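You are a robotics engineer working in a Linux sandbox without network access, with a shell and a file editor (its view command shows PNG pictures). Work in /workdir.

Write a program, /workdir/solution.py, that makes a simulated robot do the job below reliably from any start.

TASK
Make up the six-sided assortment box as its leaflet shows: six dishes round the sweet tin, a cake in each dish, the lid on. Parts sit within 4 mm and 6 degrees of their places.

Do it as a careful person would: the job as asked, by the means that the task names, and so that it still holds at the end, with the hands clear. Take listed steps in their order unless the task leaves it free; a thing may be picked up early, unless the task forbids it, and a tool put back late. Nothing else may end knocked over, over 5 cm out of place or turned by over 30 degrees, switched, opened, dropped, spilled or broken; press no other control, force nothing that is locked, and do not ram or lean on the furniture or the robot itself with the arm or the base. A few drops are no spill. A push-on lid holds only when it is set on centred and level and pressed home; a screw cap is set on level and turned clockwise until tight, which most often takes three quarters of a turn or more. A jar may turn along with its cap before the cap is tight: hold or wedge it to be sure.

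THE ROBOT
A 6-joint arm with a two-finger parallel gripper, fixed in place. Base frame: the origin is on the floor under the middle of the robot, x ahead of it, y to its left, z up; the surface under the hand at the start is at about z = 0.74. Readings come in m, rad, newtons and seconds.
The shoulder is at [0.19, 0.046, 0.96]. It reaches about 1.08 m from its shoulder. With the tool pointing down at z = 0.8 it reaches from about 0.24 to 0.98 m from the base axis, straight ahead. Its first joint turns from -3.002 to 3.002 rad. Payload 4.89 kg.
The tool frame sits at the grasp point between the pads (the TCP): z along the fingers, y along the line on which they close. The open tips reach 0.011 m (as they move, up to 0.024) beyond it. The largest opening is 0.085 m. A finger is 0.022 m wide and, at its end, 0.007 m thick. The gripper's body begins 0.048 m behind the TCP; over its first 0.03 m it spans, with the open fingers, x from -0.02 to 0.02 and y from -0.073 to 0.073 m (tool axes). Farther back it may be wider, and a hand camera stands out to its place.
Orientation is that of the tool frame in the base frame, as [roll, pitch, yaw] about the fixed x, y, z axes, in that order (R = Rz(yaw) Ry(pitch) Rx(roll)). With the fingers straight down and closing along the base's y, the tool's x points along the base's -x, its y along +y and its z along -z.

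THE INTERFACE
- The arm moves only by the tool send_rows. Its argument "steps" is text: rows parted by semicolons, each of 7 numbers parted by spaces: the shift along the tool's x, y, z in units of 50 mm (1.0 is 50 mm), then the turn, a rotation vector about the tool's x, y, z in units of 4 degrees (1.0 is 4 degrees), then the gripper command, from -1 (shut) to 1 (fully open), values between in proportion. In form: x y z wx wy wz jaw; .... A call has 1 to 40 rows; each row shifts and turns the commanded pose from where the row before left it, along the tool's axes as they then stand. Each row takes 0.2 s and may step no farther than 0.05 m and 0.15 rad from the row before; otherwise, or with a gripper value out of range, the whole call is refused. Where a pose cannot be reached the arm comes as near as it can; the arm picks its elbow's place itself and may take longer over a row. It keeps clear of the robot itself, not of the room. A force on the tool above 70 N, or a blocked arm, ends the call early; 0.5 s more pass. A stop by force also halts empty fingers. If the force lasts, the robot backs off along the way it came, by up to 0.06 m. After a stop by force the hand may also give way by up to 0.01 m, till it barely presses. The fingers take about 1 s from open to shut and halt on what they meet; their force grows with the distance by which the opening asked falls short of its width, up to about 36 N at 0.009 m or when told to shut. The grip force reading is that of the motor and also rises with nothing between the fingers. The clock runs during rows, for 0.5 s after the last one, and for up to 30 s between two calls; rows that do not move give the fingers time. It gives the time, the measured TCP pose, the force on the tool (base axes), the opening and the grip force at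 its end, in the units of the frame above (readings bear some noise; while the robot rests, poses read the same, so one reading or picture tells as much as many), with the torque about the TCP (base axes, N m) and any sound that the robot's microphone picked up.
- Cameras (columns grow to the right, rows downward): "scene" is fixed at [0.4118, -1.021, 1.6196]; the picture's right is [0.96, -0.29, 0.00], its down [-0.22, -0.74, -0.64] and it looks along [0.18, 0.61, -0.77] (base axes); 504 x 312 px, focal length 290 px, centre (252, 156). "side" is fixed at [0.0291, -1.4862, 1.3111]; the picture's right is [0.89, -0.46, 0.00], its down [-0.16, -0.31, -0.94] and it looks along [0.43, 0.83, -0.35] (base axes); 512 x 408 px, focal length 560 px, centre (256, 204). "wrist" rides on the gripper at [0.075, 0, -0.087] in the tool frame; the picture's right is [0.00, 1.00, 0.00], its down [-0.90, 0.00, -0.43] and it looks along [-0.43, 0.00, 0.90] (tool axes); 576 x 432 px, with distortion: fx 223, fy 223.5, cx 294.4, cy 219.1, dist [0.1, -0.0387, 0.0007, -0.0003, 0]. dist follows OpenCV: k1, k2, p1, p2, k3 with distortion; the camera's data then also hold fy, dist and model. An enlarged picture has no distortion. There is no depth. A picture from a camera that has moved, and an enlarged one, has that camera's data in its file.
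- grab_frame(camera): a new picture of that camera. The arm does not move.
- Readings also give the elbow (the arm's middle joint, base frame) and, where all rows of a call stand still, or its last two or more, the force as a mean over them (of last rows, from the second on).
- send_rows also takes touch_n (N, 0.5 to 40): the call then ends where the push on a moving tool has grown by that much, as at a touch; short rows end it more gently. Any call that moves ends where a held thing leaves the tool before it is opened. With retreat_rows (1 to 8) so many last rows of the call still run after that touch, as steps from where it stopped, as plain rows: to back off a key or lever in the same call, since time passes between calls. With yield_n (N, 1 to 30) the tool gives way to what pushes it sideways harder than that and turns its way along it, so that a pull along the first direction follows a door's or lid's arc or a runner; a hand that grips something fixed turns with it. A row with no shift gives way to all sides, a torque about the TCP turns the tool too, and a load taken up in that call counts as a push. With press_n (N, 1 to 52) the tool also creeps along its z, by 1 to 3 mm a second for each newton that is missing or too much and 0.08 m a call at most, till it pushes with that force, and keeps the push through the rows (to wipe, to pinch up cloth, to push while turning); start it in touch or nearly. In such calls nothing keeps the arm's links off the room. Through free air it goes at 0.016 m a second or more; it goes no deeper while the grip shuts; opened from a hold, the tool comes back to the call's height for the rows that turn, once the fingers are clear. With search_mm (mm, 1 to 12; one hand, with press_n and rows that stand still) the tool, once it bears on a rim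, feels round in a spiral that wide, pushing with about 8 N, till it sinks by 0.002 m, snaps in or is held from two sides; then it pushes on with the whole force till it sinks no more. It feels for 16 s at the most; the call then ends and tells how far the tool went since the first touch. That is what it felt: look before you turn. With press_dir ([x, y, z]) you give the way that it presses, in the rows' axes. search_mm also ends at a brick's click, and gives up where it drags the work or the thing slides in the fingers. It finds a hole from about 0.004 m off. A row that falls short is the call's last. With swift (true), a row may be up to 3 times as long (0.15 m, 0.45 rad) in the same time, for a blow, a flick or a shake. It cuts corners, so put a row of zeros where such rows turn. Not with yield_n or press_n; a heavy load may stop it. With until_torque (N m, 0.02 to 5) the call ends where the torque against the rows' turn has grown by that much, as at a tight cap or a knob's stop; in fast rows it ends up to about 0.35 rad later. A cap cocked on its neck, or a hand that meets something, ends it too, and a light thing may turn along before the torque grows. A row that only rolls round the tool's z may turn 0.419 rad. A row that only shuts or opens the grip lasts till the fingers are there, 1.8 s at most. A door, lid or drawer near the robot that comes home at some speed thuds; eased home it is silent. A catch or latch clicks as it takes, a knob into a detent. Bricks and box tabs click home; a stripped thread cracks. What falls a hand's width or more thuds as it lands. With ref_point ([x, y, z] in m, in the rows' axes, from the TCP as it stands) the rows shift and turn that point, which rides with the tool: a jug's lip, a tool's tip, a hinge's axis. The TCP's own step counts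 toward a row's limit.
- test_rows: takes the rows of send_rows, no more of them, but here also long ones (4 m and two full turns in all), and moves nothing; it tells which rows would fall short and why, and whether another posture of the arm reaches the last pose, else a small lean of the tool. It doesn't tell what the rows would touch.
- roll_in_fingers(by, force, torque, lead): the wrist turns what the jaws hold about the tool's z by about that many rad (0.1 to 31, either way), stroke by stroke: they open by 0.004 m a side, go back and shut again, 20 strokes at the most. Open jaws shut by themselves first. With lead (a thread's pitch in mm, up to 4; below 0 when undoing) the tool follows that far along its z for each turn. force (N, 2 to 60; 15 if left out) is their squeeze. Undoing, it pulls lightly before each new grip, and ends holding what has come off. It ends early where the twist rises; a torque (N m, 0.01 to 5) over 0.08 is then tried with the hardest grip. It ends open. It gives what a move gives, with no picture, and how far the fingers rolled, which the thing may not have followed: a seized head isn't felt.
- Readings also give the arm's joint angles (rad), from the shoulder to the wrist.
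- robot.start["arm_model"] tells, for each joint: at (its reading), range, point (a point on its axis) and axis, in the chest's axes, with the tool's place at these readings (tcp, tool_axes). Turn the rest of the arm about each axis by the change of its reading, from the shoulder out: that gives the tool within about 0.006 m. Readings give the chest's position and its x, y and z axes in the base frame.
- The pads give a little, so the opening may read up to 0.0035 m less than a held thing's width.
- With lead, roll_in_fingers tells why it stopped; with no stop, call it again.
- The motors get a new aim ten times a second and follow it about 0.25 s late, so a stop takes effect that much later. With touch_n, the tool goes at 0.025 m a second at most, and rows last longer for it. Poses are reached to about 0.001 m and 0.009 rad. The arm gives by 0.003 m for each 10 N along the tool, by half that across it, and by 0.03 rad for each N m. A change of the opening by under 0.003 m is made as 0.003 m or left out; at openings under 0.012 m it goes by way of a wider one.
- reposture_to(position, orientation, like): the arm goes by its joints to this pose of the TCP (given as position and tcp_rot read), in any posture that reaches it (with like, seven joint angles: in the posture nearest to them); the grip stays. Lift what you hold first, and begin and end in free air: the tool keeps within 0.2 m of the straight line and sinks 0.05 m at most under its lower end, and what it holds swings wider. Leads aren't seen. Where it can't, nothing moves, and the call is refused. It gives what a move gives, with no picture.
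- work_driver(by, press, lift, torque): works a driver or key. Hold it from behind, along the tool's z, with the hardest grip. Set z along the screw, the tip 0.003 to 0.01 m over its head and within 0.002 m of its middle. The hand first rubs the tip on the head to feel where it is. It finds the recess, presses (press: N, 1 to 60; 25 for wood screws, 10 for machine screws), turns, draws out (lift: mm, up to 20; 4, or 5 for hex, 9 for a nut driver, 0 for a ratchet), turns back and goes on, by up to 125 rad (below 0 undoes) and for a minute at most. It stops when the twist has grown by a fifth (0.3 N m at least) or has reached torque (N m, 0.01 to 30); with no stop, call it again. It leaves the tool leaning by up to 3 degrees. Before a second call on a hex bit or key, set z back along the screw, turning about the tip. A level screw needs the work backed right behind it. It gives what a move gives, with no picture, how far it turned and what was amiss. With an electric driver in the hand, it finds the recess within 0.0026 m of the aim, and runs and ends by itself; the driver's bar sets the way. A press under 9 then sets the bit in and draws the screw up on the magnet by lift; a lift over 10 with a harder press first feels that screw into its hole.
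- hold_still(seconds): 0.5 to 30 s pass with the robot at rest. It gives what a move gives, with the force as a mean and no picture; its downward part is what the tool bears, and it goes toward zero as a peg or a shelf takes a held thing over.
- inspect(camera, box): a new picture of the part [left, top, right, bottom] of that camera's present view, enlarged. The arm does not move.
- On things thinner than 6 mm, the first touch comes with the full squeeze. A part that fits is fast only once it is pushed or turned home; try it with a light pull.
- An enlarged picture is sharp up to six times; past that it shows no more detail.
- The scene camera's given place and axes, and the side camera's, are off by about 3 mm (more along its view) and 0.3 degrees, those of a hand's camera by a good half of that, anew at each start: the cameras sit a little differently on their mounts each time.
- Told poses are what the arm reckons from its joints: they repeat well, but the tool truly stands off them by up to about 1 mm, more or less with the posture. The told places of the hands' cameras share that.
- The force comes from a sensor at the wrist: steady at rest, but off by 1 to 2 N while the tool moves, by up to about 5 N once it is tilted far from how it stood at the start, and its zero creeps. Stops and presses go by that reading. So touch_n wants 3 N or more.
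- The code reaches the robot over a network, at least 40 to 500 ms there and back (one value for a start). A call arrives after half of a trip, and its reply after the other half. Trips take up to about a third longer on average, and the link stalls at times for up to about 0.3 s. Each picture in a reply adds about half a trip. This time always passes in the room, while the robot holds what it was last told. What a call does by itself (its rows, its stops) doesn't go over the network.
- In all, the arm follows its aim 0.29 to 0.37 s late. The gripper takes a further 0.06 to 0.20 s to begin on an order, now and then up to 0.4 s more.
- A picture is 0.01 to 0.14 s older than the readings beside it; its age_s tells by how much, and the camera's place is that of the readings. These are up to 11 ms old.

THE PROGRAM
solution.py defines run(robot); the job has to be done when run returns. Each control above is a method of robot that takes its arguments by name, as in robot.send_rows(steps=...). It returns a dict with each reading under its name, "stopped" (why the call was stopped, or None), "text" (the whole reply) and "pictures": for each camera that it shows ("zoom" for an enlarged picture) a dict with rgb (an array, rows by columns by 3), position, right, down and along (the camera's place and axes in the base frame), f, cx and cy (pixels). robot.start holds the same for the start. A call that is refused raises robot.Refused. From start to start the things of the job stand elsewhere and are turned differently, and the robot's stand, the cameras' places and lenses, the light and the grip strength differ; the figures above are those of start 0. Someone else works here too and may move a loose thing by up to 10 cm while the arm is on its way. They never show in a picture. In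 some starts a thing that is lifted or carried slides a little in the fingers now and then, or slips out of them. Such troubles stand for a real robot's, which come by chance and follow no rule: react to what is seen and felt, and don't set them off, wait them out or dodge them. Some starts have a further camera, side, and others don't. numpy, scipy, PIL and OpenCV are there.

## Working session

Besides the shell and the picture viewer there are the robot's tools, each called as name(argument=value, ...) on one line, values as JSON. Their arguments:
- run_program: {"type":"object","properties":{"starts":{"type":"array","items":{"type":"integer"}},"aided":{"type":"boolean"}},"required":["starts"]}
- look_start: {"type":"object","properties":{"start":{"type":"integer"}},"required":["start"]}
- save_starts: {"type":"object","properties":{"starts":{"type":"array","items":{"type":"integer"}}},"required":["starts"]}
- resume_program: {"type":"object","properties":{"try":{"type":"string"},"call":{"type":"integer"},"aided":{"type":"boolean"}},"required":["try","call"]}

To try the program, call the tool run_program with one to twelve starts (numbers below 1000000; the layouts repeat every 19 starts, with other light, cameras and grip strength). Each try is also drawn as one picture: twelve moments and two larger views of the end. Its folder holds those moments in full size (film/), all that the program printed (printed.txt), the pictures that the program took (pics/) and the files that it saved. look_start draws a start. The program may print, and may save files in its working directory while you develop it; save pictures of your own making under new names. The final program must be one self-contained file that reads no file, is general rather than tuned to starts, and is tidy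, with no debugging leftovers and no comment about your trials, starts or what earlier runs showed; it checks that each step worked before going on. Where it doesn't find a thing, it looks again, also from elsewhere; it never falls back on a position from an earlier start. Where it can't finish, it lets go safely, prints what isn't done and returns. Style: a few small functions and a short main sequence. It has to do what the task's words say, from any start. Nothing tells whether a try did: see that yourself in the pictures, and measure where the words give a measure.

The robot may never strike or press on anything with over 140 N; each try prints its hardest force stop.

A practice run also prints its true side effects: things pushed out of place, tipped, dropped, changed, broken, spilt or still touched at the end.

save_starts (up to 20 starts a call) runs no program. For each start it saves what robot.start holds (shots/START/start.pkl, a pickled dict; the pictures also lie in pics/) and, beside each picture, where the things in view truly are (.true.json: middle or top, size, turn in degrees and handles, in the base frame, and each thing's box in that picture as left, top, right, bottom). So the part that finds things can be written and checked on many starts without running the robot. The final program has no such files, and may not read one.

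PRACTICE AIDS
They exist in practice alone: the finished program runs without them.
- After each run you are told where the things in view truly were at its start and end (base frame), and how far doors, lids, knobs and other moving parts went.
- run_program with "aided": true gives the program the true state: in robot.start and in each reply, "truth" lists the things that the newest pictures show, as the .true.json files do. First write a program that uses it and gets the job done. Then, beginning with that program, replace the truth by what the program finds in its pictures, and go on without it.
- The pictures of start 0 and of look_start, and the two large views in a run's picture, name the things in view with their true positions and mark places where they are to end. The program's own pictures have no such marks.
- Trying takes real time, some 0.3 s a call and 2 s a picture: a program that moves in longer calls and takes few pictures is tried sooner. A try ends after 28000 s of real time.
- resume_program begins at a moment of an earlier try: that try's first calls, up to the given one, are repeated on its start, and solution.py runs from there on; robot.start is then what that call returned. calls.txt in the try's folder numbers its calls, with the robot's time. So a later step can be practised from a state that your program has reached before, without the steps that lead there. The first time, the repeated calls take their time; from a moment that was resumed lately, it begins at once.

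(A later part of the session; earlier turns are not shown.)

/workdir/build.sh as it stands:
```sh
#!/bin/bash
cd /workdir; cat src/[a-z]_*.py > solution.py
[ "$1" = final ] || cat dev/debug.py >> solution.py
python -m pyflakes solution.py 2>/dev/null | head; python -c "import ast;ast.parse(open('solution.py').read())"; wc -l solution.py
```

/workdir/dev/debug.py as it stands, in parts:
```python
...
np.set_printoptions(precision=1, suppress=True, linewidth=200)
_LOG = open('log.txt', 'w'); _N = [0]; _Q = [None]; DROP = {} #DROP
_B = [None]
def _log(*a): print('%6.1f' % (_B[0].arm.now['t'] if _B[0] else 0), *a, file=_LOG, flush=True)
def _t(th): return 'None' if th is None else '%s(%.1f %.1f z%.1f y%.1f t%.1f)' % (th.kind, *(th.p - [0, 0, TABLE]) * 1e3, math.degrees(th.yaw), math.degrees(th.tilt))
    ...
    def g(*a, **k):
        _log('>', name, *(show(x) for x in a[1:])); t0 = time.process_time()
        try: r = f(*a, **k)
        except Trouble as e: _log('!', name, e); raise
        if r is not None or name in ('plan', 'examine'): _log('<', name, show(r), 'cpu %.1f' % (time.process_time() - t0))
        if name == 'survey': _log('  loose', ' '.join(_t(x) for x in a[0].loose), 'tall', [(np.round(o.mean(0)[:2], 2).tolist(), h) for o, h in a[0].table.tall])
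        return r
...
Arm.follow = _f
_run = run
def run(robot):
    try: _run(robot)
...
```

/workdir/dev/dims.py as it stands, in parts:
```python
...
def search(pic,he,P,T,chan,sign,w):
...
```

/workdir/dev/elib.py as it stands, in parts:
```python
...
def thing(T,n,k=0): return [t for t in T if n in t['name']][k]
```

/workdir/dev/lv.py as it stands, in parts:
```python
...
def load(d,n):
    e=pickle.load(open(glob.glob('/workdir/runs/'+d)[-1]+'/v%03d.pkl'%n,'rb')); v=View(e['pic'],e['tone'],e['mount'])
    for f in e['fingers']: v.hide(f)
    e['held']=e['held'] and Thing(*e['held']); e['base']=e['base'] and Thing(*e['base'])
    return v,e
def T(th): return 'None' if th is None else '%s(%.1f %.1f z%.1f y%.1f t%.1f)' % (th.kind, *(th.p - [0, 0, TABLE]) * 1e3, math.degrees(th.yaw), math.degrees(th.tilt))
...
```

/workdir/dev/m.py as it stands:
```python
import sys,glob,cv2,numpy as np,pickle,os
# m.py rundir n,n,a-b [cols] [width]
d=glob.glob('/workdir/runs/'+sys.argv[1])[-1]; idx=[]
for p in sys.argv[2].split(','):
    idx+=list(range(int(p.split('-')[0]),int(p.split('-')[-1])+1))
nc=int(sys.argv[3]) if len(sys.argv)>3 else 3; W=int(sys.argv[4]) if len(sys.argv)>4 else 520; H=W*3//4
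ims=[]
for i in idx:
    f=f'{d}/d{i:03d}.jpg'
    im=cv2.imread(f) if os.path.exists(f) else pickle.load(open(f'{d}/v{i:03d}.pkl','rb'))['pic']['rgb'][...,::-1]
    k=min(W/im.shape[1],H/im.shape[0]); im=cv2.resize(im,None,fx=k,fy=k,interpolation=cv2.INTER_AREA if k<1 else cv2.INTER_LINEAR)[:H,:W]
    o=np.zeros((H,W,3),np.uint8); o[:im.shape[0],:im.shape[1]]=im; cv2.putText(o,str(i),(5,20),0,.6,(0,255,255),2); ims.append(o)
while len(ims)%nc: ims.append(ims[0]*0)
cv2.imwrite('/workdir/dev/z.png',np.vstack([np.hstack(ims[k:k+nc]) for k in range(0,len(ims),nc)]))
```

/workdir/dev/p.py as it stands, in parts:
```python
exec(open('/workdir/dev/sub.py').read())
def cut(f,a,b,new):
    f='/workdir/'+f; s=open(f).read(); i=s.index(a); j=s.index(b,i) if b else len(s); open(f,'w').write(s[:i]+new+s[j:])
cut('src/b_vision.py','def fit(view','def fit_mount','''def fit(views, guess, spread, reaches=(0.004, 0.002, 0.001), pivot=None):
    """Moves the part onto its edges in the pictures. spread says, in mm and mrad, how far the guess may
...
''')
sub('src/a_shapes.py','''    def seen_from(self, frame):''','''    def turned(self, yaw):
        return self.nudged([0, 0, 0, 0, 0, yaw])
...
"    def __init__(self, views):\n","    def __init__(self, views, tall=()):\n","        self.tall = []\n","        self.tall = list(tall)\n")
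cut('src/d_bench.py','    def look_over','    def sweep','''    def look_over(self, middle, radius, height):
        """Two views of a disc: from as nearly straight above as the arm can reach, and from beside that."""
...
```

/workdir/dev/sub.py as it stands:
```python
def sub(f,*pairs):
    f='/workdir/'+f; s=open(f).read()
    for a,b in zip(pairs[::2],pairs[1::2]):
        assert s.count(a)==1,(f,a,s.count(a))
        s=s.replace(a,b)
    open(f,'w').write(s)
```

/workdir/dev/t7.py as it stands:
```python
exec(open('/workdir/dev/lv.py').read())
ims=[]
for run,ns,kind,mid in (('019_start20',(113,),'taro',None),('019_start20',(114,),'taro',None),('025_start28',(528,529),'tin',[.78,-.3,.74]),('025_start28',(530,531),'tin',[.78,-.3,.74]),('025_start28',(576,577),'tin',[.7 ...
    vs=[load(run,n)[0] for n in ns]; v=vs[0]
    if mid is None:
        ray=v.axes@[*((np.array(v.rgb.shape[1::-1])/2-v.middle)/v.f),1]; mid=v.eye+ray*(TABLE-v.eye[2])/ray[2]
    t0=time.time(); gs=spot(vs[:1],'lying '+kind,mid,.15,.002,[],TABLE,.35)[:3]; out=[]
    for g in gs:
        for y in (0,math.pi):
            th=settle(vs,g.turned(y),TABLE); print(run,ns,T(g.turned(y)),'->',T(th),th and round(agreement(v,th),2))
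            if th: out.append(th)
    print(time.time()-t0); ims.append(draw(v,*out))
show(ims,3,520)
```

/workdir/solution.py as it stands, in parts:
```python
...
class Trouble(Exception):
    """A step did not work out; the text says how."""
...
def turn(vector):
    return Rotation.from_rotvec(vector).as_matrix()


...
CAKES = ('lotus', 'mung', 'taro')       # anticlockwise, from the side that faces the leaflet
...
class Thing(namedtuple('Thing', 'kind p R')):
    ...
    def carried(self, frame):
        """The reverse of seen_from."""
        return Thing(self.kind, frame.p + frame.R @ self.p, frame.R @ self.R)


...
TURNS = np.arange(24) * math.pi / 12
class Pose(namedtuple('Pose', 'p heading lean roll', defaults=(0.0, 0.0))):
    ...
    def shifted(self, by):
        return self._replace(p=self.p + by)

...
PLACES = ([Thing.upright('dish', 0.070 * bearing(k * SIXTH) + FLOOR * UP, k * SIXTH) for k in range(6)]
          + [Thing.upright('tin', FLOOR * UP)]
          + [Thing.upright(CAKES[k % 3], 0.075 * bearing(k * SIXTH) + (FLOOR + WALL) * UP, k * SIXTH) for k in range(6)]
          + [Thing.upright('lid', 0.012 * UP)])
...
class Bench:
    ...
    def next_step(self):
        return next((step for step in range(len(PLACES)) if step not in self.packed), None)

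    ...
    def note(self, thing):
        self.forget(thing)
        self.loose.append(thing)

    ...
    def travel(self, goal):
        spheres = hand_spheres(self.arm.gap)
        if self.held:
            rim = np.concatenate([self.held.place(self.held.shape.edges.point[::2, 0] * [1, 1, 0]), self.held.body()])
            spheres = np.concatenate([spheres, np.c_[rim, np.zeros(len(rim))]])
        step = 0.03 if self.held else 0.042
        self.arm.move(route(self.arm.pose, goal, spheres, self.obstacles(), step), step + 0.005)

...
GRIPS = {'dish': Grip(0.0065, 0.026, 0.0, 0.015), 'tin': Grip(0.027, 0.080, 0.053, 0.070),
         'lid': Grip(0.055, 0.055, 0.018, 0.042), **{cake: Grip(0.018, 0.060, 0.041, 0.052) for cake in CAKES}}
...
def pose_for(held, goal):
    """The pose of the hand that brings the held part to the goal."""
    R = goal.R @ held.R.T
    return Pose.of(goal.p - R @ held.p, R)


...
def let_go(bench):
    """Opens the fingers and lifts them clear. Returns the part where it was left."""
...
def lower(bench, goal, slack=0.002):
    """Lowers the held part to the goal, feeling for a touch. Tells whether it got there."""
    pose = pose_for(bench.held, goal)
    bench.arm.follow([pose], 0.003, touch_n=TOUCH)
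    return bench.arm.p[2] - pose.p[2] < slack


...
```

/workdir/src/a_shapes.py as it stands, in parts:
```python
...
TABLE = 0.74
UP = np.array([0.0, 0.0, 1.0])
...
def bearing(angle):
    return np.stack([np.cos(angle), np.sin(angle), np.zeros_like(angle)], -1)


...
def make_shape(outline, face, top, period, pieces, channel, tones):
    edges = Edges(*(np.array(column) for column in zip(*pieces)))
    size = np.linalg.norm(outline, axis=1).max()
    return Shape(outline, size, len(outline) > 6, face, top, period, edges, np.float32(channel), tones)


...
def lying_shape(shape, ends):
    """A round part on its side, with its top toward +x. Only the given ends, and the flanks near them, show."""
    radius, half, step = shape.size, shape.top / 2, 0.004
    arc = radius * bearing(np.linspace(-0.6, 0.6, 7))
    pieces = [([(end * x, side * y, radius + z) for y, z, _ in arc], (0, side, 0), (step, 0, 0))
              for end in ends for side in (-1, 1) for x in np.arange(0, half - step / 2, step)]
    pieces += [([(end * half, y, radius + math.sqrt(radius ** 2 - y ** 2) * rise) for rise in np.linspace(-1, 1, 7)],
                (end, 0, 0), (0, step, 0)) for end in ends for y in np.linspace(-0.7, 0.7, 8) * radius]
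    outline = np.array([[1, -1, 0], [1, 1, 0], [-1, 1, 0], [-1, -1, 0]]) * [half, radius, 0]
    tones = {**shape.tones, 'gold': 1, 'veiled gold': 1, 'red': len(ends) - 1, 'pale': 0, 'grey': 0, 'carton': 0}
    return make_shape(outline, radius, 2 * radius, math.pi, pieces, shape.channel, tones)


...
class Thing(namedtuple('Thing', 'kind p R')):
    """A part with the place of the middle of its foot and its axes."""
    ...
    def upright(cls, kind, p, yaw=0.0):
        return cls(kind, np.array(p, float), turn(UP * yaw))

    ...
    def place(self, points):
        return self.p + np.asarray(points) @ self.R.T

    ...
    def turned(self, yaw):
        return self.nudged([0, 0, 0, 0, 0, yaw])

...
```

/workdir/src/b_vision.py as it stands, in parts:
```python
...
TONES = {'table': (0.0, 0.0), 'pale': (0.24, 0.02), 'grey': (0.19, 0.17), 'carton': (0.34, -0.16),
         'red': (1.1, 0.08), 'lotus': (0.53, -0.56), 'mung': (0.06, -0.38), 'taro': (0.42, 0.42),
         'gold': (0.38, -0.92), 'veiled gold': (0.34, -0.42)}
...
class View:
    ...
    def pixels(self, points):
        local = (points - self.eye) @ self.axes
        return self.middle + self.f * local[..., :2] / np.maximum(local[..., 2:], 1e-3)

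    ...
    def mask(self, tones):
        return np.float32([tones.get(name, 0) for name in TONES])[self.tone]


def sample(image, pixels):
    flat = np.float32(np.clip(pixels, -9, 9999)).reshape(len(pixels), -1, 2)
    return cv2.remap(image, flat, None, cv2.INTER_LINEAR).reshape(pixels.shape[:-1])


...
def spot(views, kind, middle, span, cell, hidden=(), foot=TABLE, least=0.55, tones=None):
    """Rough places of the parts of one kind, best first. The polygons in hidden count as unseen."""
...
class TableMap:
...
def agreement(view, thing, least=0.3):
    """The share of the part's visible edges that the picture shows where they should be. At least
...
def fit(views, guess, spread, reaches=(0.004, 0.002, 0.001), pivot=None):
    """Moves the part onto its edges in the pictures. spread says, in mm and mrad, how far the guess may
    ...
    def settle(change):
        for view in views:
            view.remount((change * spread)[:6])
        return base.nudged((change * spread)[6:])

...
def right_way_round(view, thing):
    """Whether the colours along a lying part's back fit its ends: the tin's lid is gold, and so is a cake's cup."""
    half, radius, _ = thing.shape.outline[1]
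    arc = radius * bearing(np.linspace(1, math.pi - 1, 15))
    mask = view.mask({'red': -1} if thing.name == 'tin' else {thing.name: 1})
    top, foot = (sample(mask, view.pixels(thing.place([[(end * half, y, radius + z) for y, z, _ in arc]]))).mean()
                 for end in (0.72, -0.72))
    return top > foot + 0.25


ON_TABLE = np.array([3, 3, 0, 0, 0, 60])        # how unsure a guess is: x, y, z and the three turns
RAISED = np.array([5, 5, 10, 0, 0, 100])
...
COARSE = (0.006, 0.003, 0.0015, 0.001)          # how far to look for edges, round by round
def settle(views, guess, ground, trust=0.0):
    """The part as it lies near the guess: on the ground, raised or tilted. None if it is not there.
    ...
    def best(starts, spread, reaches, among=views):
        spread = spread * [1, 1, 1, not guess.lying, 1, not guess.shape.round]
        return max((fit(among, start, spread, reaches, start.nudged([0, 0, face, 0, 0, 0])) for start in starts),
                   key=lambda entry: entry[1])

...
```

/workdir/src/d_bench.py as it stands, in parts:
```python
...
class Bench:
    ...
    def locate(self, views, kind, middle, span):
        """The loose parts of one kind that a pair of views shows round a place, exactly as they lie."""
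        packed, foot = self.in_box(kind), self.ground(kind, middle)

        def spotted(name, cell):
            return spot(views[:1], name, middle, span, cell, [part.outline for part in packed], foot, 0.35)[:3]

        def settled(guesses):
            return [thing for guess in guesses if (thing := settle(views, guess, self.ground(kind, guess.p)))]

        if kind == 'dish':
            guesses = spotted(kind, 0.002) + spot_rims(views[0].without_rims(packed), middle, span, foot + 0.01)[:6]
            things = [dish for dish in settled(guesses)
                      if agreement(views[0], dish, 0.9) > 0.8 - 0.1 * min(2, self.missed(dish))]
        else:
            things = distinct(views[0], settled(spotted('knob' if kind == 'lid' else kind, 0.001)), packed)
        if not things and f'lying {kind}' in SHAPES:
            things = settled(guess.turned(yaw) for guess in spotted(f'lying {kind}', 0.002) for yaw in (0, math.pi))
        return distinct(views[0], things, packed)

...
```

View /workdir/dev/z.png

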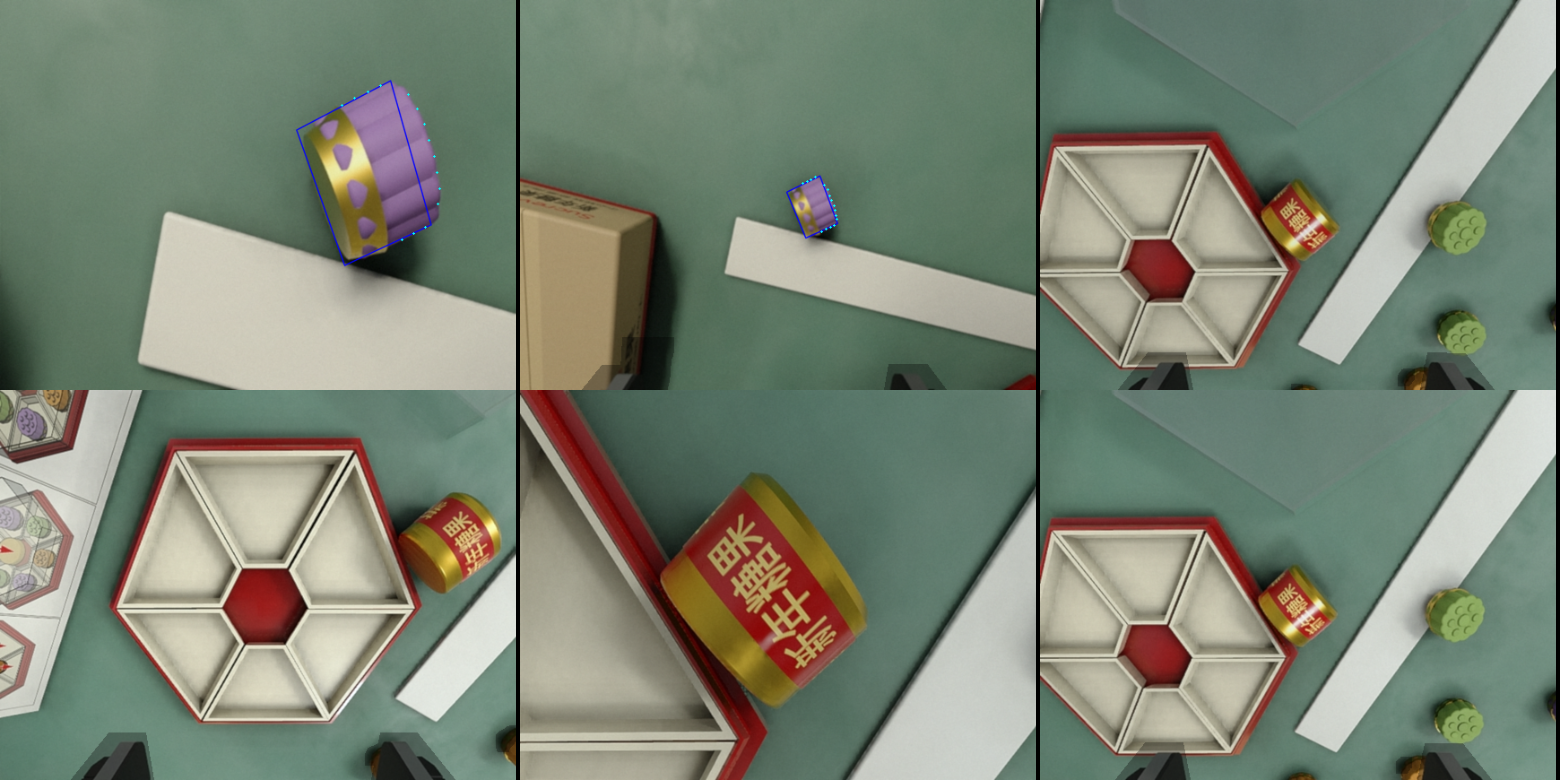

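```bash
cd /workdir && cat > dev/t8.py <<'EOF'
exec(open('/workdir/dev/lv.py').read())
vs=[load('025_start28',n)[0] for n in (576,577)]
for yaw in (70,160):
    th,q=fit(vs,Thing.upright('lying tin',[.774,-.311,TABLE],math.radians(yaw)),ON_TABLE,COARSE); print(T(th),q)
    if q>.5: best=th
th=best; names=list(TONES)
for v in vs+[load('025_start28',n)[0] for n in (528,530)]:
    arc=.029*bearing(np.linspace(1,math.pi-1,15))
    print(' '.join('%d'%(9.9*sample(v.mask({'red':1}),v.pixels(th.place([[(x*1e-3,y,.029+z) for y,z,_ in arc]]))).mean()) for x in range(-22,23)), round(agreement(v,th),2))
for n in (528,530,576):
    v=load('025_start28',n)[0]
    for red in (0,.3,.6):
        print(n,red,[T(g) for g in spot([v],'lying tin',[.78,-.3],.15,.002,[],TABLE,.25,{'gold':1,'veiled gold':1,'lotus':1,'red':red})[:3]])
EOF
OMP_NUM_THREADS=1 python dev/t8.py; python - <<'EOF'
import cv2
im=cv2.imread('/workdir/start0/pics/000_side.png'); import json,glob
print(glob.glob('/workdir/runs/007_start1/pics/*')[:3])
EOF
```

```text
lying tin(774.3 -310.0 z0.0 y70.8 t0.0) 0.8472222222222222
lying tin(772.2 -307.4 z0.0 y163.5 t0.0) 0.4444444444444444
0 0 0 0 0 0 0 0 4 9 9 9 5 4 4 4 1 2 3 3 3 1 3 4 4 3 2 6 9 9 9 9 0 0 0 0 0 0 0 0 0 0 0 0 7 0.92
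0 0 0 0 0 0 0 0 6 9 9 9 5 4 5 5 1 1 3 4 3 1 3 3 3 2 4 7 9 9 9 9 0 0 0 0 0 0 0 0 0 0 0 0 0 0.78
0 0 0 0 0 0 0 0 0 7 8 8 4 3 2 0 0 0 0 0 0 0 0 1 1 1 1 2 7 8 8 5 0 0 0 0 0 0 0 0 0 0 0 0 1 0.67
0 0 0 0 0 0 0 0 1 9 9 9 5 3 3 2 0 0 1 2 1 0 0 2 2 1 2 6 9 9 9 8 0 0 0 0 0 0 0 0 0 0 0 0 0 0.47
528 0 ['lying tin(774.0 -306.0 z0.0 y145.0 t0.0)']
528 0.3 ['lying tin(790.0 -308.0 z0.0 y165.0 t0.0)']
528 0.6 ['lying tin(790.0 -310.0 z0.0 y160.0 t0.0)', 'lying tin(866.0 -206.0 z0.0 y35.0 t0.0)', 'lying tin(760.0 -296.0 z0.0 y150.0 t0.0)']
530 0 ['lying tin(776.0 -304.0 z0.0 y75.0 t0.0)']
530 0.3 ['lying tin(776.0 -304.0 z0.0 y75.0 t0.0)']
530 0.6 ['lying tin(780.0 -296.0 z0.0 y65.0 t0.0)', 'lying tin(872.0 -200.0 z0.0 y30.0 t0.0)']
576 0 ['lying tin(776.0 -308.0 z0.0 y150.0 t0.0)']
576 0.3 ['lying tin(776.0 -308.0 z0.0 y150.0 t0.0)']
576 0.6 ['lying tin(774.0 -312.0 z0.0 y70.0 t0.0)']
[]
```

```bash
cd /workdir && cat > /tmp/e4.py <<'EOF'
exec(open('/workdir/dev/sub.py').read())
sub('src/a_shapes.py',
'''    tones = {**shape.tones, 'gold': 1, 'veiled gold': 1, 'red': len(ends) - 1, 'pale': 0, 'grey': 0, 'carton': 0}
    return make_shape(outline, radius, 2 * radius, math.pi, pieces, shape.channel, tones)
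''','''    tones = dict.fromkeys([max(shape.tones, key=shape.tones.get), 'gold', 'veiled gold', 'lotus'], 1)
    return make_shape(outline, radius, 2 * radius, math.pi, pieces, shape.channel, tones)
''')
sub('src/b_vision.py', "for end in (0.72, -0.72))", "for end in (0.53, -0.53))",
'''ON_TABLE = np.array''','''def best_turn(views, thing):
    """A lying part, whose place is known roughly, turned the way that fits best."""
    fits = [fit(views, thing.turned(yaw), (5, 5, 0, 0, 0, 150), (0.009, *COARSE)) for yaw in np.arange(12) * math.pi / 6]
    return max(fits, key=lambda entry: entry[1] + right_way_round(views[0], entry[0]))[0]


ON_TABLE = np.array''')
sub('src/d_bench.py',
"settled(guess.turned(yaw) for guess in spotted(f'lying {kind}', 0.002) for yaw in (0, math.pi))",
"settled(best_turn(views, guess) for guess in spotted(f'lying {kind}', 0.002))",
"[part.outline for part in packed], foot, 0.35)[:3]", "[part.outline for part in packed], foot, 0.3)[:3]")
sub('dev/t7.py', "TABLE,.35)", "TABLE,.3)", "for y in (0,math.pi):", "for y in (0,):", "th=settle(vs,g.turned(y),TABLE)", "th=settle(vs,best_turn(vs,g),TABLE)")
EOF
python /tmp/e4.py; OMP_NUM_THREADS=1 python dev/t7.py; grep -E "pick_up tin" runs/026_start22/log.txt; python - <<'EOF'
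exec(open('/workdir/dev/lv.py').read())
import re
m=re.search(r'fit#(\d+) pick_up tin\(([-\d.]+) ([-\d.]+)',open('/workdir/runs/026_start22/log.txt').read())
v,e=load('026_start22',int(m[1])); p=np.array([float(m[2])/1e3,float(m[3])/1e3,TABLE]); a=math.atan2(*(v.eye-p)[1::-1])
print(' '.join('%d'%(9.9*sample(v.mask({'red':1}),v.pixels((p+.029*bearing(a+np.linspace(-.5,.5,15))+UP*z*1e-3)[None])).mean()) for z in range(45)))
EOF
```

```text
019_start20 (113,) lying taro(525.0 -268.9 z0.0 y125.0 t0.0) -> lying taro(528.5 -273.2 z0.0 y131.0 t0.0) 0.94
0.3350367546081543
019_start20 (114,) lying taro(527.2 -270.5 z0.0 y130.0 t0.0) -> lying taro(527.9 -272.7 z0.0 y128.7 t0.0) 1.0
0.293682336807251
025_start28 (528, 529) lying tin(774.0 -306.0 z0.0 y145.0 t0.0) -> lying tin(774.8 -309.3 z0.0 y71.1 t0.0) 0.56
0.5545003414154053
025_start28 (530, 531) lying tin(776.0 -304.0 z0.0 y75.0 t0.0) -> lying tin(774.6 -310.3 z0.0 y71.4 t0.0) 0.5
0.5791664123535156
025_start28 (576, 577) lying tin(776.0 -308.0 z0.0 y150.0 t0.0) -> lying tin(774.2 -309.9 z0.0 y71.0 t0.0) 0.92
0.7510430812835693
025_start28 (578, 579) lying tin(774.0 -306.0 z0.0 y145.0 t0.0) -> lying tin(774.8 -309.2 z0.0 y71.2 t0.0) 0.58
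0.5331556797027588
 347.5 > pick_up tin(525.0 -331.3 z0.0 y0.0 t0.0) [525 -331 z47.4 h-2.62 l-0.00 r0.00]
 350.5   fit#66 pick_up tin(525.0 -331.3 z-0.5 y0.0 t0.0) q1.00 d [-0.  -0.1 -0.5] [0. 0. 0.]
0 0 0 0 0 0 0 0 2 7 9 7 7 6 5 5 5 5 5 4 4 4 4 5 5 4 5 7 9 9 9 2 0 0 0 0 0 0 0 0 0 0 0 0 0
```

```bash
cd /workdir && cat > /tmp/e5.py <<'EOF'
exec(open('/workdir/dev/sub.py').read())
sub('dev/debug.py', "DROP = {} #DROP", "DROP = {} #DROP\nTIP = {} #TIP",
'''_run = run
''','''_pick = pick_up; _tipped = {}
def pick_up(bench, thing, take):
    step = bench.next_step(); rng = np.random.default_rng(int(abs(thing.p[0]) * 1e7))
    kind = 'cake' if thing.kind in CAKES else thing.kind
    if sys._getframe(1).f_code.co_name == 'move_in' and step not in _tipped and rng.random() < TIP.get(kind, 0):
        _tipped[step] = 1; r, h = thing.shape.size, thing.shape.top
        inbox = rng.random() < TIP.get('box', 0); at = PLACES[step].carried(bench.base).p + UP * 0.012 if inbox else thing.p
        for yaw, up in itertools.product(rng.uniform(0, 6.28, 8), (0.002, 0.012)):
            goals = []
            for spin in TURNS:
                R = turn(UP * yaw) @ turn([0, 1.2, 0]) @ turn(UP * (spin + thing.yaw % (math.pi / 12) * 1))
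                goals.append(Thing(thing.kind, at + UP * (up + r * math.sin(1.2)) - R[:, 2] * [1, 1, 0] * h * 0.6, R))
            way = _plan0(bench, thing, goals)
            if way: break
        if way:
            _pick(bench, thing, way[0]); bench.travel(pose_for(bench.held, way[1]).shifted(UP * 0.03)); lower(bench, way[1]); let_go(bench)
            bench.note(Thing.upright(thing.kind, at)); _log('TIP', _t(way[1]), 'box' if inbox else ''); raise Trouble('tipped on purpose')
    _tipped.setdefault(step, 0)
    return _pick(bench, thing, take)
_run = run
''',
"_B = [None]\n", "_B = [None]; _plan0 = plan\n")
EOF
python /tmp/e5.py; ./build.sh; sed -i "s/TIP = {} #TIP/TIP = {'cake':0.6,'tin':1,'box':0.35} #TIP/" solution.py
```

```text
1432 solution.py
```

run_program(starts=[22,26,28,33], aided=true)

```text
start 22: the program ran to its end; ended at 1204 s after 682 calls; force stops 0; side effects: none; picture: runs/027_start22/film.png
truly, at the start (base frame, m): assortment box base middle [0.827, -0.025, 0.752], turned -87.0 degrees; wedge dish middle [0.527, 0.121, 0.749], turned 26.0 degrees; wedge dish middle [0.54, 0.262, 0.749], turned 179.0 degrees; wedge dish middle [0.695, 0.196, 0.749], turned 150.0 degrees; wedge dish middle [0.68, 0.395, 0.749], turned -30.0 degrees; wedge dish middle [0.855, 0.226, 0.749], turned -115.0 degrees; wedge dish middle [1.013, 0.332, 0.749], turned -101.0 degrees; lotus cake middle [0.654, 0.007, 0.761], turned 173.0 degrees; mung bean cake middle [0.624, -0.33, 0.761], turned 88.0 degrees; taro cake middle [0.632, -0.172, 0.761], turned -90.0 degrees; lotus cake middle [0.589, -0.461, 0.755], turned 4.0 degrees; mung bean cake middle [0.522, -0.092, 0.755], turned -39.0 degrees; taro cake middle [0.504,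 -0.18, 0.755], turned -103.0 degrees; round sweet tin middle [0.524, -0.331, 0.762], turned 42.0 degrees; assortment box lid middle [0.83, -0.285, 0.778], turned -60.0 degrees; cake board middle [0.632, -0.21, 0.743], turned -90.0 degrees
truly, at the end (base frame, m): assortment box base middle [0.83, -0.025, 0.752], turned -88.0 degrees; wedge dish middle [0.863, 0.037, 0.754], turned -28.0 degrees; wedge dish middle [0.794, 0.035, 0.754], turned 32.0 degrees; wedge dish middle [0.9, -0.023, 0.754], turned -88.0 degrees; wedge dish middle [0.76, -0.027, 0.754], turned 92.0 degrees; wedge dish middle [0.868, -0.084, 0.754], turned -148.0 degrees; wedge dish middle [0.796, -0.086, 0.754], turned 152.0 degrees; lotus cake middle [0.906, -0.022, 0.764], turned -147.0 degrees; mung bean cake middle [0.795, -0.091, 0.764], turned 92.0 degrees; taro cake middle [0.871, -0.086, 0.764], turned -28.0 degrees; lotus cake middle [0.755, -0.028, 0.764], turned 32.0 degrees; mung bean cake middle [0.866, 0.042, 0.764], turned -28.0 degrees; taro cake middle [0.791, 0.038, 0.764], turned -88.0 degrees; round sweet tin middle [0.83, -0.025, 0.767], turned 42.0 degrees; assortment box lid middle [0.83, -0.025, 0.79], turned -89.0 degrees; cake board middle [0.632, -0.21, 0.743], turned -90.0 degrees
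Part 1: the dish no longer lies where it was.
Part 3: the move was stopped: stopped in row 10: the held thing left the tool; the commanded pose is now the measured one.
Part 4: the move was stopped: stopped in row 7: the held thing left the tool; the commanded pose is now the measured one.
Part 4: the move was stopped: stopped in row 6: the held thing left the tool; the commanded pose is now the measured one.
Part 4: the move was stopped: stopped in row 5: the held thing left the tool; the commanded pose is now the measured one.
Part 4: the move was stopped: stopped in row 6: the held thing left the tool; the commanded pose is now the measured one.
Part 7: tipped on purpose.
Part 10: the taro no longer lies where it was.
Part 11: the move was stopped: stopped in row 1: the held thing left the tool; the commanded pose is now the measured one.
Part 12: tipped on purpose.
Part 12: the move was stopped: stopped in row 6: the held thing left the tool; the commanded pose is now the measured one.
Part 13: tipped on purpose.
t 1203 views 231 packed 14
err d0.4/0 d0.2/0 d1.3/0 d0.4/0 d1.4/0 d1.0/0 t0.0/0 l1.1/1 m1.1/0 t1.0/0 l0.4/0 m0.3/0 t2.9/0 l0.0/1

start 26: the program ran to its end; ended at 753 s after 470 calls; force stops 0; side effects: none; picture: runs/027_start26/film.png
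truly, at the start (base frame, m): assortment box base middle [0.691, 0.38, 0.752], turned -48.0 degrees; wedge dish middle [0.345, 0.393, 0.749], turned -11.0 degrees; wedge dish middle [0.247, 0.514, 0.749], turned -111.0 degrees; wedge dish middle [0.465, 0.499, 0.749], turned 127.0 degrees; wedge dish middle [0.365, 0.663, 0.749], turned -54.0 degrees; wedge dish middle [0.575, 0.614, 0.749], turned -46.0 degrees; wedge dish middle [0.58, 0.83, 0.749], turned -42.0 degrees; lotus cake middle [0.492, 0.341, 0.755], turned -146.0 degrees; mung bean cake middle [0.614, 0.075, 0.755], turned 118.0 degrees; taro cake middle [0.441, 0.217, 0.755], turned -163.0 degrees; lotus cake middle [0.728, 0.095, 0.761], turned -45.0 degrees; mung bean cake middle [0.603, 0.225, 0.761], turned -140.0 degrees; taro cake middle [0.801, -0.114, 0.755], turned -161.0 degrees; round sweet tin middle [0.722, -0.063, 0.762], turned -159.0 degrees; assortment box lid middle [0.895, 0.208, 0.778], turned -15.0 degrees; flat sweet carton middle [0.262, 0.785, 0.785], turned 45.0 degrees
truly, at the end (base frame, m): assortment box base middle [0.691, 0.38, 0.752], turned -48.0 degrees; wedge dish middle [0.624, 0.402, 0.754], turned 72.0 degrees; wedge dish middle [0.704, 0.311, 0.754], turned -168.0 degrees; wedge dish middle [0.678, 0.449, 0.754], turned 12.0 degrees; wedge dish middle [0.638, 0.334, 0.754], turned 132.0 degrees; wedge dish middle [0.744, 0.426, 0.754], turned -48.0 degrees; wedge dish middle [0.757, 0.358, 0.754], turned -108.0 degrees; lotus cake middle [0.747, 0.431, 0.764], turned -109.0 degrees; mung bean cake middle [0.706, 0.308, 0.764], turned 134.0 degrees; taro cake middle [0.619, 0.404, 0.764], turned -168.0 degrees; lotus cake middle [0.635, 0.332, 0.764],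 turned -49.0 degrees; mung bean cake middle [0.675, 0.455, 0.764], turned -108.0 degrees; taro cake middle [0.763, 0.356, 0.764], turned -169.0 degrees; round sweet tin middle [0.691, 0.381, 0.767], turned -149.0 degrees; assortment box lid middle [0.69, 0.381, 0.79], turned 12.0 degrees; cake board middle [0.701, 0.121, 0.743], turned -45.0 degrees
Part 7: tipped on purpose.
Part 11: tipped on purpose.
Part 12: tipped on purpose.
t 752 views 155 packed 14
err d1.3/0 d1.6/0 d0.6/0 d1.3/0 d1.6/0 d0.7/0 t1.0/0 l0.9/1 m1.7/0 t1.1/0 l2.2/1 m1.5/2 t1.1/1 l1.4/0

start 28: the program ran to its end; ended at 984 s after 600 calls; force stops 0; side effects: none; picture: runs/027_start28/film.png
truly, at the start (base frame, m): assortment box base middle [0.87, -0.201, 0.752], turned -89.0 degrees; wedge dish middle [0.622, -0.008, 0.749], turned 88.0 degrees; wedge dish middle [0.56, 0.179, 0.749], turned -7.0 degrees; wedge dish middle [0.836, 0.025, 0.749], turned 91.0 degrees; wedge dish middle [0.773, 0.195, 0.749], turned -83.0 degrees; wedge dish middle [0.948, 0.029, 0.749], turned -101.0 degrees; wedge dish middle [0.893, 0.204, 0.749], turned 84.0 degrees; lotus cake middle [0.555, -0.212, 0.755], turned 66.0 degrees; mung bean cake middle [0.648, -0.373, 0.76], turned 8.0 degrees; taro cake middle [0.472, -0.363, 0.755], turned -141.0 degrees; lotus cake middle [0.663, -0.121, 0.755], turned 139.0 degrees; mung bean cake middle [0.569, -0.29, 0.755], turned -10.0 degrees; taro cake middle [0.668, -0.63, 0.761], turned 141.0 degrees; round sweet tin middle [0.773, -0.594, 0.762], turned -121.0 degrees; assortment box lid middle [0.88, -0.485, 0.778], turned -60.0 degrees; cake board middle [0.682, -0.41, 0.743], turned -90.0 degrees
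truly, at the end (base frame, m): assortment box base middle [0.871, -0.2, 0.752], turned -90.0 degrees; wedge dish middle [0.906, -0.139, 0.754], turned -30.0 degrees; wedge dish middle [0.801, -0.201, 0.754], turned 90.0 degrees; wedge dish middle [0.941, -0.199, 0.754], turned -90.0 degrees; wedge dish middle [0.837, -0.139, 0.754], turned 30.0 degrees; wedge dish middle [0.908, -0.26, 0.754], turned -150.0 degrees; wedge dish middle [0.836, -0.26, 0.754], turned 151.0 degrees; lotus cake middle [0.798, -0.2, 0.764], turned 30.0 degrees; mung bean cake middle [0.908, -0.135, 0.764], turned 30.0 degrees; taro cake middle [0.834, -0.134, 0.764], turned -151.0 degrees; lotus cake middle [0.948, -0.2, 0.764], turned 150.0 degrees; mung bean cake middle [0.836, -0.266, 0.764], turned -30.0 degrees; taro cake middle [0.909, -0.266, 0.764], turned -150.0 degrees; round sweet tin middle [0.872, -0.201, 0.767], turned 36.0 degrees; assortment box lid middle [0.872, -0.201, 0.79], turned -89.0 degrees; assortment box leaflet middle [1.114, -0.2, 0.873], turned -90.0 degrees
Part 5: the dish no longer lies where it was.
Part 7: tipped on purpose.
Part 8: tipped on purpose.
Part 9: tipped on purpose.
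Part 12: tipped on purpose.
t 984 views 211 packed 14
err d1.0/0 d0.4/0 d1.1/0 d1.0/0 d0.6/1 d2.1/0 t1.4/0 l2.0/0 m0.5/0 t1.2/1 l2.0/0 m2.7/0 t1.2/0 l1.4/1

start 33: the program ran to its end; ended at 1047 s after 596 calls; force stops 0; side effects: none; picture: runs/027_start33/film.png
truly, at the start (base frame, m): assortment box base middle [0.756, -0.033, 0.752], turned -90.0 degrees; wedge dish middle [0.611, 0.193, 0.749], turned -94.0 degrees; wedge dish middle [0.464, 0.33, 0.749], turned 137.0 degrees; wedge dish middle [0.928, 0.365, 0.749], turned -74.0 degrees; wedge dish middle [0.715, 0.362, 0.749], turned 87.0 degrees; wedge dish middle [0.769, 0.223, 0.749], turned -160.0 degrees; wedge dish middle [0.819, 0.38, 0.749], turned 93.0 degrees; lotus cake middle [0.502, -0.049, 0.755], turned 112.0 degrees; mung bean cake middle [0.434, -0.216, 0.755], turned 84.0 degrees; taro cake middle [0.491, 0.051, 0.755], turned -73.0 degrees; lotus cake middle [0.49, -0.129, 0.755], turned 84.0 degrees; mung bean cake middle [0.476, -0.357, 0.755], turned -124.0 degrees; taro cake middle [0.472, -0.504, 0.755], turned -46.0 degrees; round sweet tin middle [0.781, -0.314, 0.762], turned -106.0 degrees; assortment box lid middle [0.78, -0.285, 0.778], turned -60.0 degrees; cake board middle [0.582, -0.21, 0.743], turned -90.0 degrees
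truly, at the end (base frame, m): assortment box base middle [0.758, -0.034, 0.752], turned -90.0 degrees; wedge dish middle [0.792, 0.026, 0.754], turned -30.0 degrees; wedge dish middle [0.688, -0.033, 0.754], turned 90.0 degrees; wedge dish middle [0.792, -0.095, 0.754], turned -150.0 degrees; wedge dish middle [0.723, 0.027, 0.754], turned 30.0 degrees; wedge dish middle [0.828, -0.034, 0.754], turned -90.0 degrees; wedge dish middle [0.722, -0.094, 0.754], turned 150.0 degrees; lotus cake middle [0.833, -0.034, 0.764], turned 91.0 degrees; mung bean cake middle [0.795, 0.031, 0.764], turned 89.0 degrees; taro cake middle [0.721, 0.031, 0.764], turned -30.0 degrees; lotus cake middle [0.684, -0.034, 0.764], turned 91.0 degrees; mung bean cake middle [0.721, -0.099, 0.764], turned -150.0 degrees; taro cake middle [0.795, -0.099, 0.764], turned -30.0 degrees; round sweet tin middle [0.758, -0.033, 0.767], turned -105.0 degrees; assortment box lid middle [0.758, -0.034, 0.79], turned -31.0 degrees; cake board middle [0.582, -0.21, 0.743], turned -90.0 degrees
Part 6: the dish no longer lies where it was.
Part 6: the move was stopped: stopped in row 5: the held thing left the tool; the commanded pose is now the measured one.
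Part 8: tipped on purpose.
Part 10: the move was stopped: stopped in row 14: the held thing left the tool; the commanded pose is now the measured one.
Part 12: tipped on purpose.
Part 13: tipped on purpose.
t 1046 views 206 packed 14
err d0.0/0 d1.2/0 d0.4/0 d1.0/0 d1.2/0 d1.1/0 t1.0/0 l0.0/1 m0.5/1 t0.5/0 l1.0/1 m0.5/0 t0.5/0 l0.0/1
```

```bash
cd /workdir && for s in 22 26 28 33; do echo == $s; grep -E "TIP|< examine (lying|None)|> set_aside|< plan.*lying|< let_go lying|! set_aside" runs/027_start$s/log.txt | grep -v " lid(" | sed 's/  */ /g' | cut -c1-150; done
```

```text
== 22
 571.5 TIP tin(504.8 -345.1 z29.3 y4.1 t68.8) 
 587.2 < examine lying tin(540.9 -321.3 z0.0 y34.0 t0.0) cpu 1.9
 587.2 > set_aside lying tin(540.9 -321.3 z0.0 y34.0 t0.0)
 620.0 < plan ([544 -319 z41.8 h-2.55 l0.24 r0.00], lying tin(478.4 -354.2 z21.2 y34.0 t74.5)) cpu 0.1
 653.6 < let_go lying tin(478.5 -353.7 z26.5 y34.0 t74.5) cpu 0.0
 942.8 TIP mung(634.2 -344.8 z26.7 y59.7 t68.8) 
1057.2 TIP taro(882.7 -75.3 z41.7 y33.0 t68.8) box
== 26
 311.0 TIP tin(699.9 -51.0 z29.3 y1.8 t68.8) 
 337.1 < examine lying tin(734.7 -70.6 z0.0 y-26.4 t0.0) cpu 3.8
 337.1 > set_aside lying tin(734.7 -70.6 z0.0 y-26.4 t0.0)
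 361.9 < plan ([741 -74 z43.1 h-0.46 l-0.48 r0.00], lying tin(665.2 -52.5 z21.2 y-26.4 t74.5)) cpu 0.0
 392.2 < let_go lying tin(665.4 -53.0 z21.3 y-26.5 t74.7) cpu 0.0
 561.8 TIP lotus(731.4 111.3 z26.0 y48.9 t68.8) 
 629.7 TIP mung(608.0 60.0 z21.7 y23.7 t68.8) 
== 28
 350.6 TIP tin(793.5 -608.1 z29.3 y99.9 t68.8) 
 365.9 < examine lying tin(760.6 -585.8 z0.0 y145.5 t0.0) cpu 1.0
 458.1 < examine lying tin(757.5 -583.8 z0.0 y145.8 t0.0) cpu 1.2
 458.1 > set_aside lying tin(757.5 -583.8 z0.0 y145.8 t0.0)
 507.8 < plan ([753 -581 z42.6 h-0.60 l0.36 r0.00], lying tin(539.6 -382.3 z21.2 y-154.2 t74.5)) cpu 0.0
 532.1 < let_go lying tin(540.0 -382.5 z23.3 y-154.0 t74.7) cpu 0.0
 595.5 TIP lotus(673.9 -107.5 z21.7 y55.5 t68.8) 
 662.8 TIP mung(912.5 -118.1 z41.7 y116.0 t68.8) box
 680.7 < examine None cpu 3.2
 851.7 TIP mung(568.8 -272.6 z21.7 y19.9 t68.8) 
== 33
 305.9 > set_aside dish(1001.2 353.4 z0.0 y16.0 t0.0)
 362.8 ! set_aside the move was stopped: stopped in row 5: the held thing left the tool; the commanded pose is now the measured one
 386.9 > set_aside dish(980.6 340.1 z0.0 y16.3 t0.0)
 630.7 TIP lotus(499.0 -66.0 z21.7 y24.4 t68.8) 
 858.1 TIP mung(475.3 -340.4 z21.7 y28.6 t68.8) 
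 946.2 TIP taro(484.1 -491.6 z21.7 y32.8 t68.8) 
```

```bash
cd /workdir && cat > /tmp/e6.py <<'EOF'
exec(open('/workdir/dev/sub.py').read())
sub('dev/debug.py', "turn([0, 1.2, 0])", "turn([0, 1.35, 0])", "math.sin(1.2)", "math.sin(1.35)",
"            _pick(bench, thing, way[0]); bench.travel",
"            g = GRIPS[thing.kind]; GRIPS[thing.kind] = g._replace(shut=g.shut - 0.003 * (kind == 'cake'))\n            try: _pick(bench, thing, way[0])\n            finally: GRIPS[thing.kind] = g\n            bench.travel")
EOF
python /tmp/e6.py; ./build.sh; sed -i "s/TIP = {} #TIP/TIP = {'cake':0.8,'box':0.35} #TIP/" solution.py; python dev/m.py 027_start28 $(grep -A12 "595.5 TIP" runs/027_start28/log.txt | grep -o "#[0-9]*" | head -1 | tr -d '#' | awk '{print $1-2"-"$1+3}') 3 400
```

```text
1435 solution.py
```

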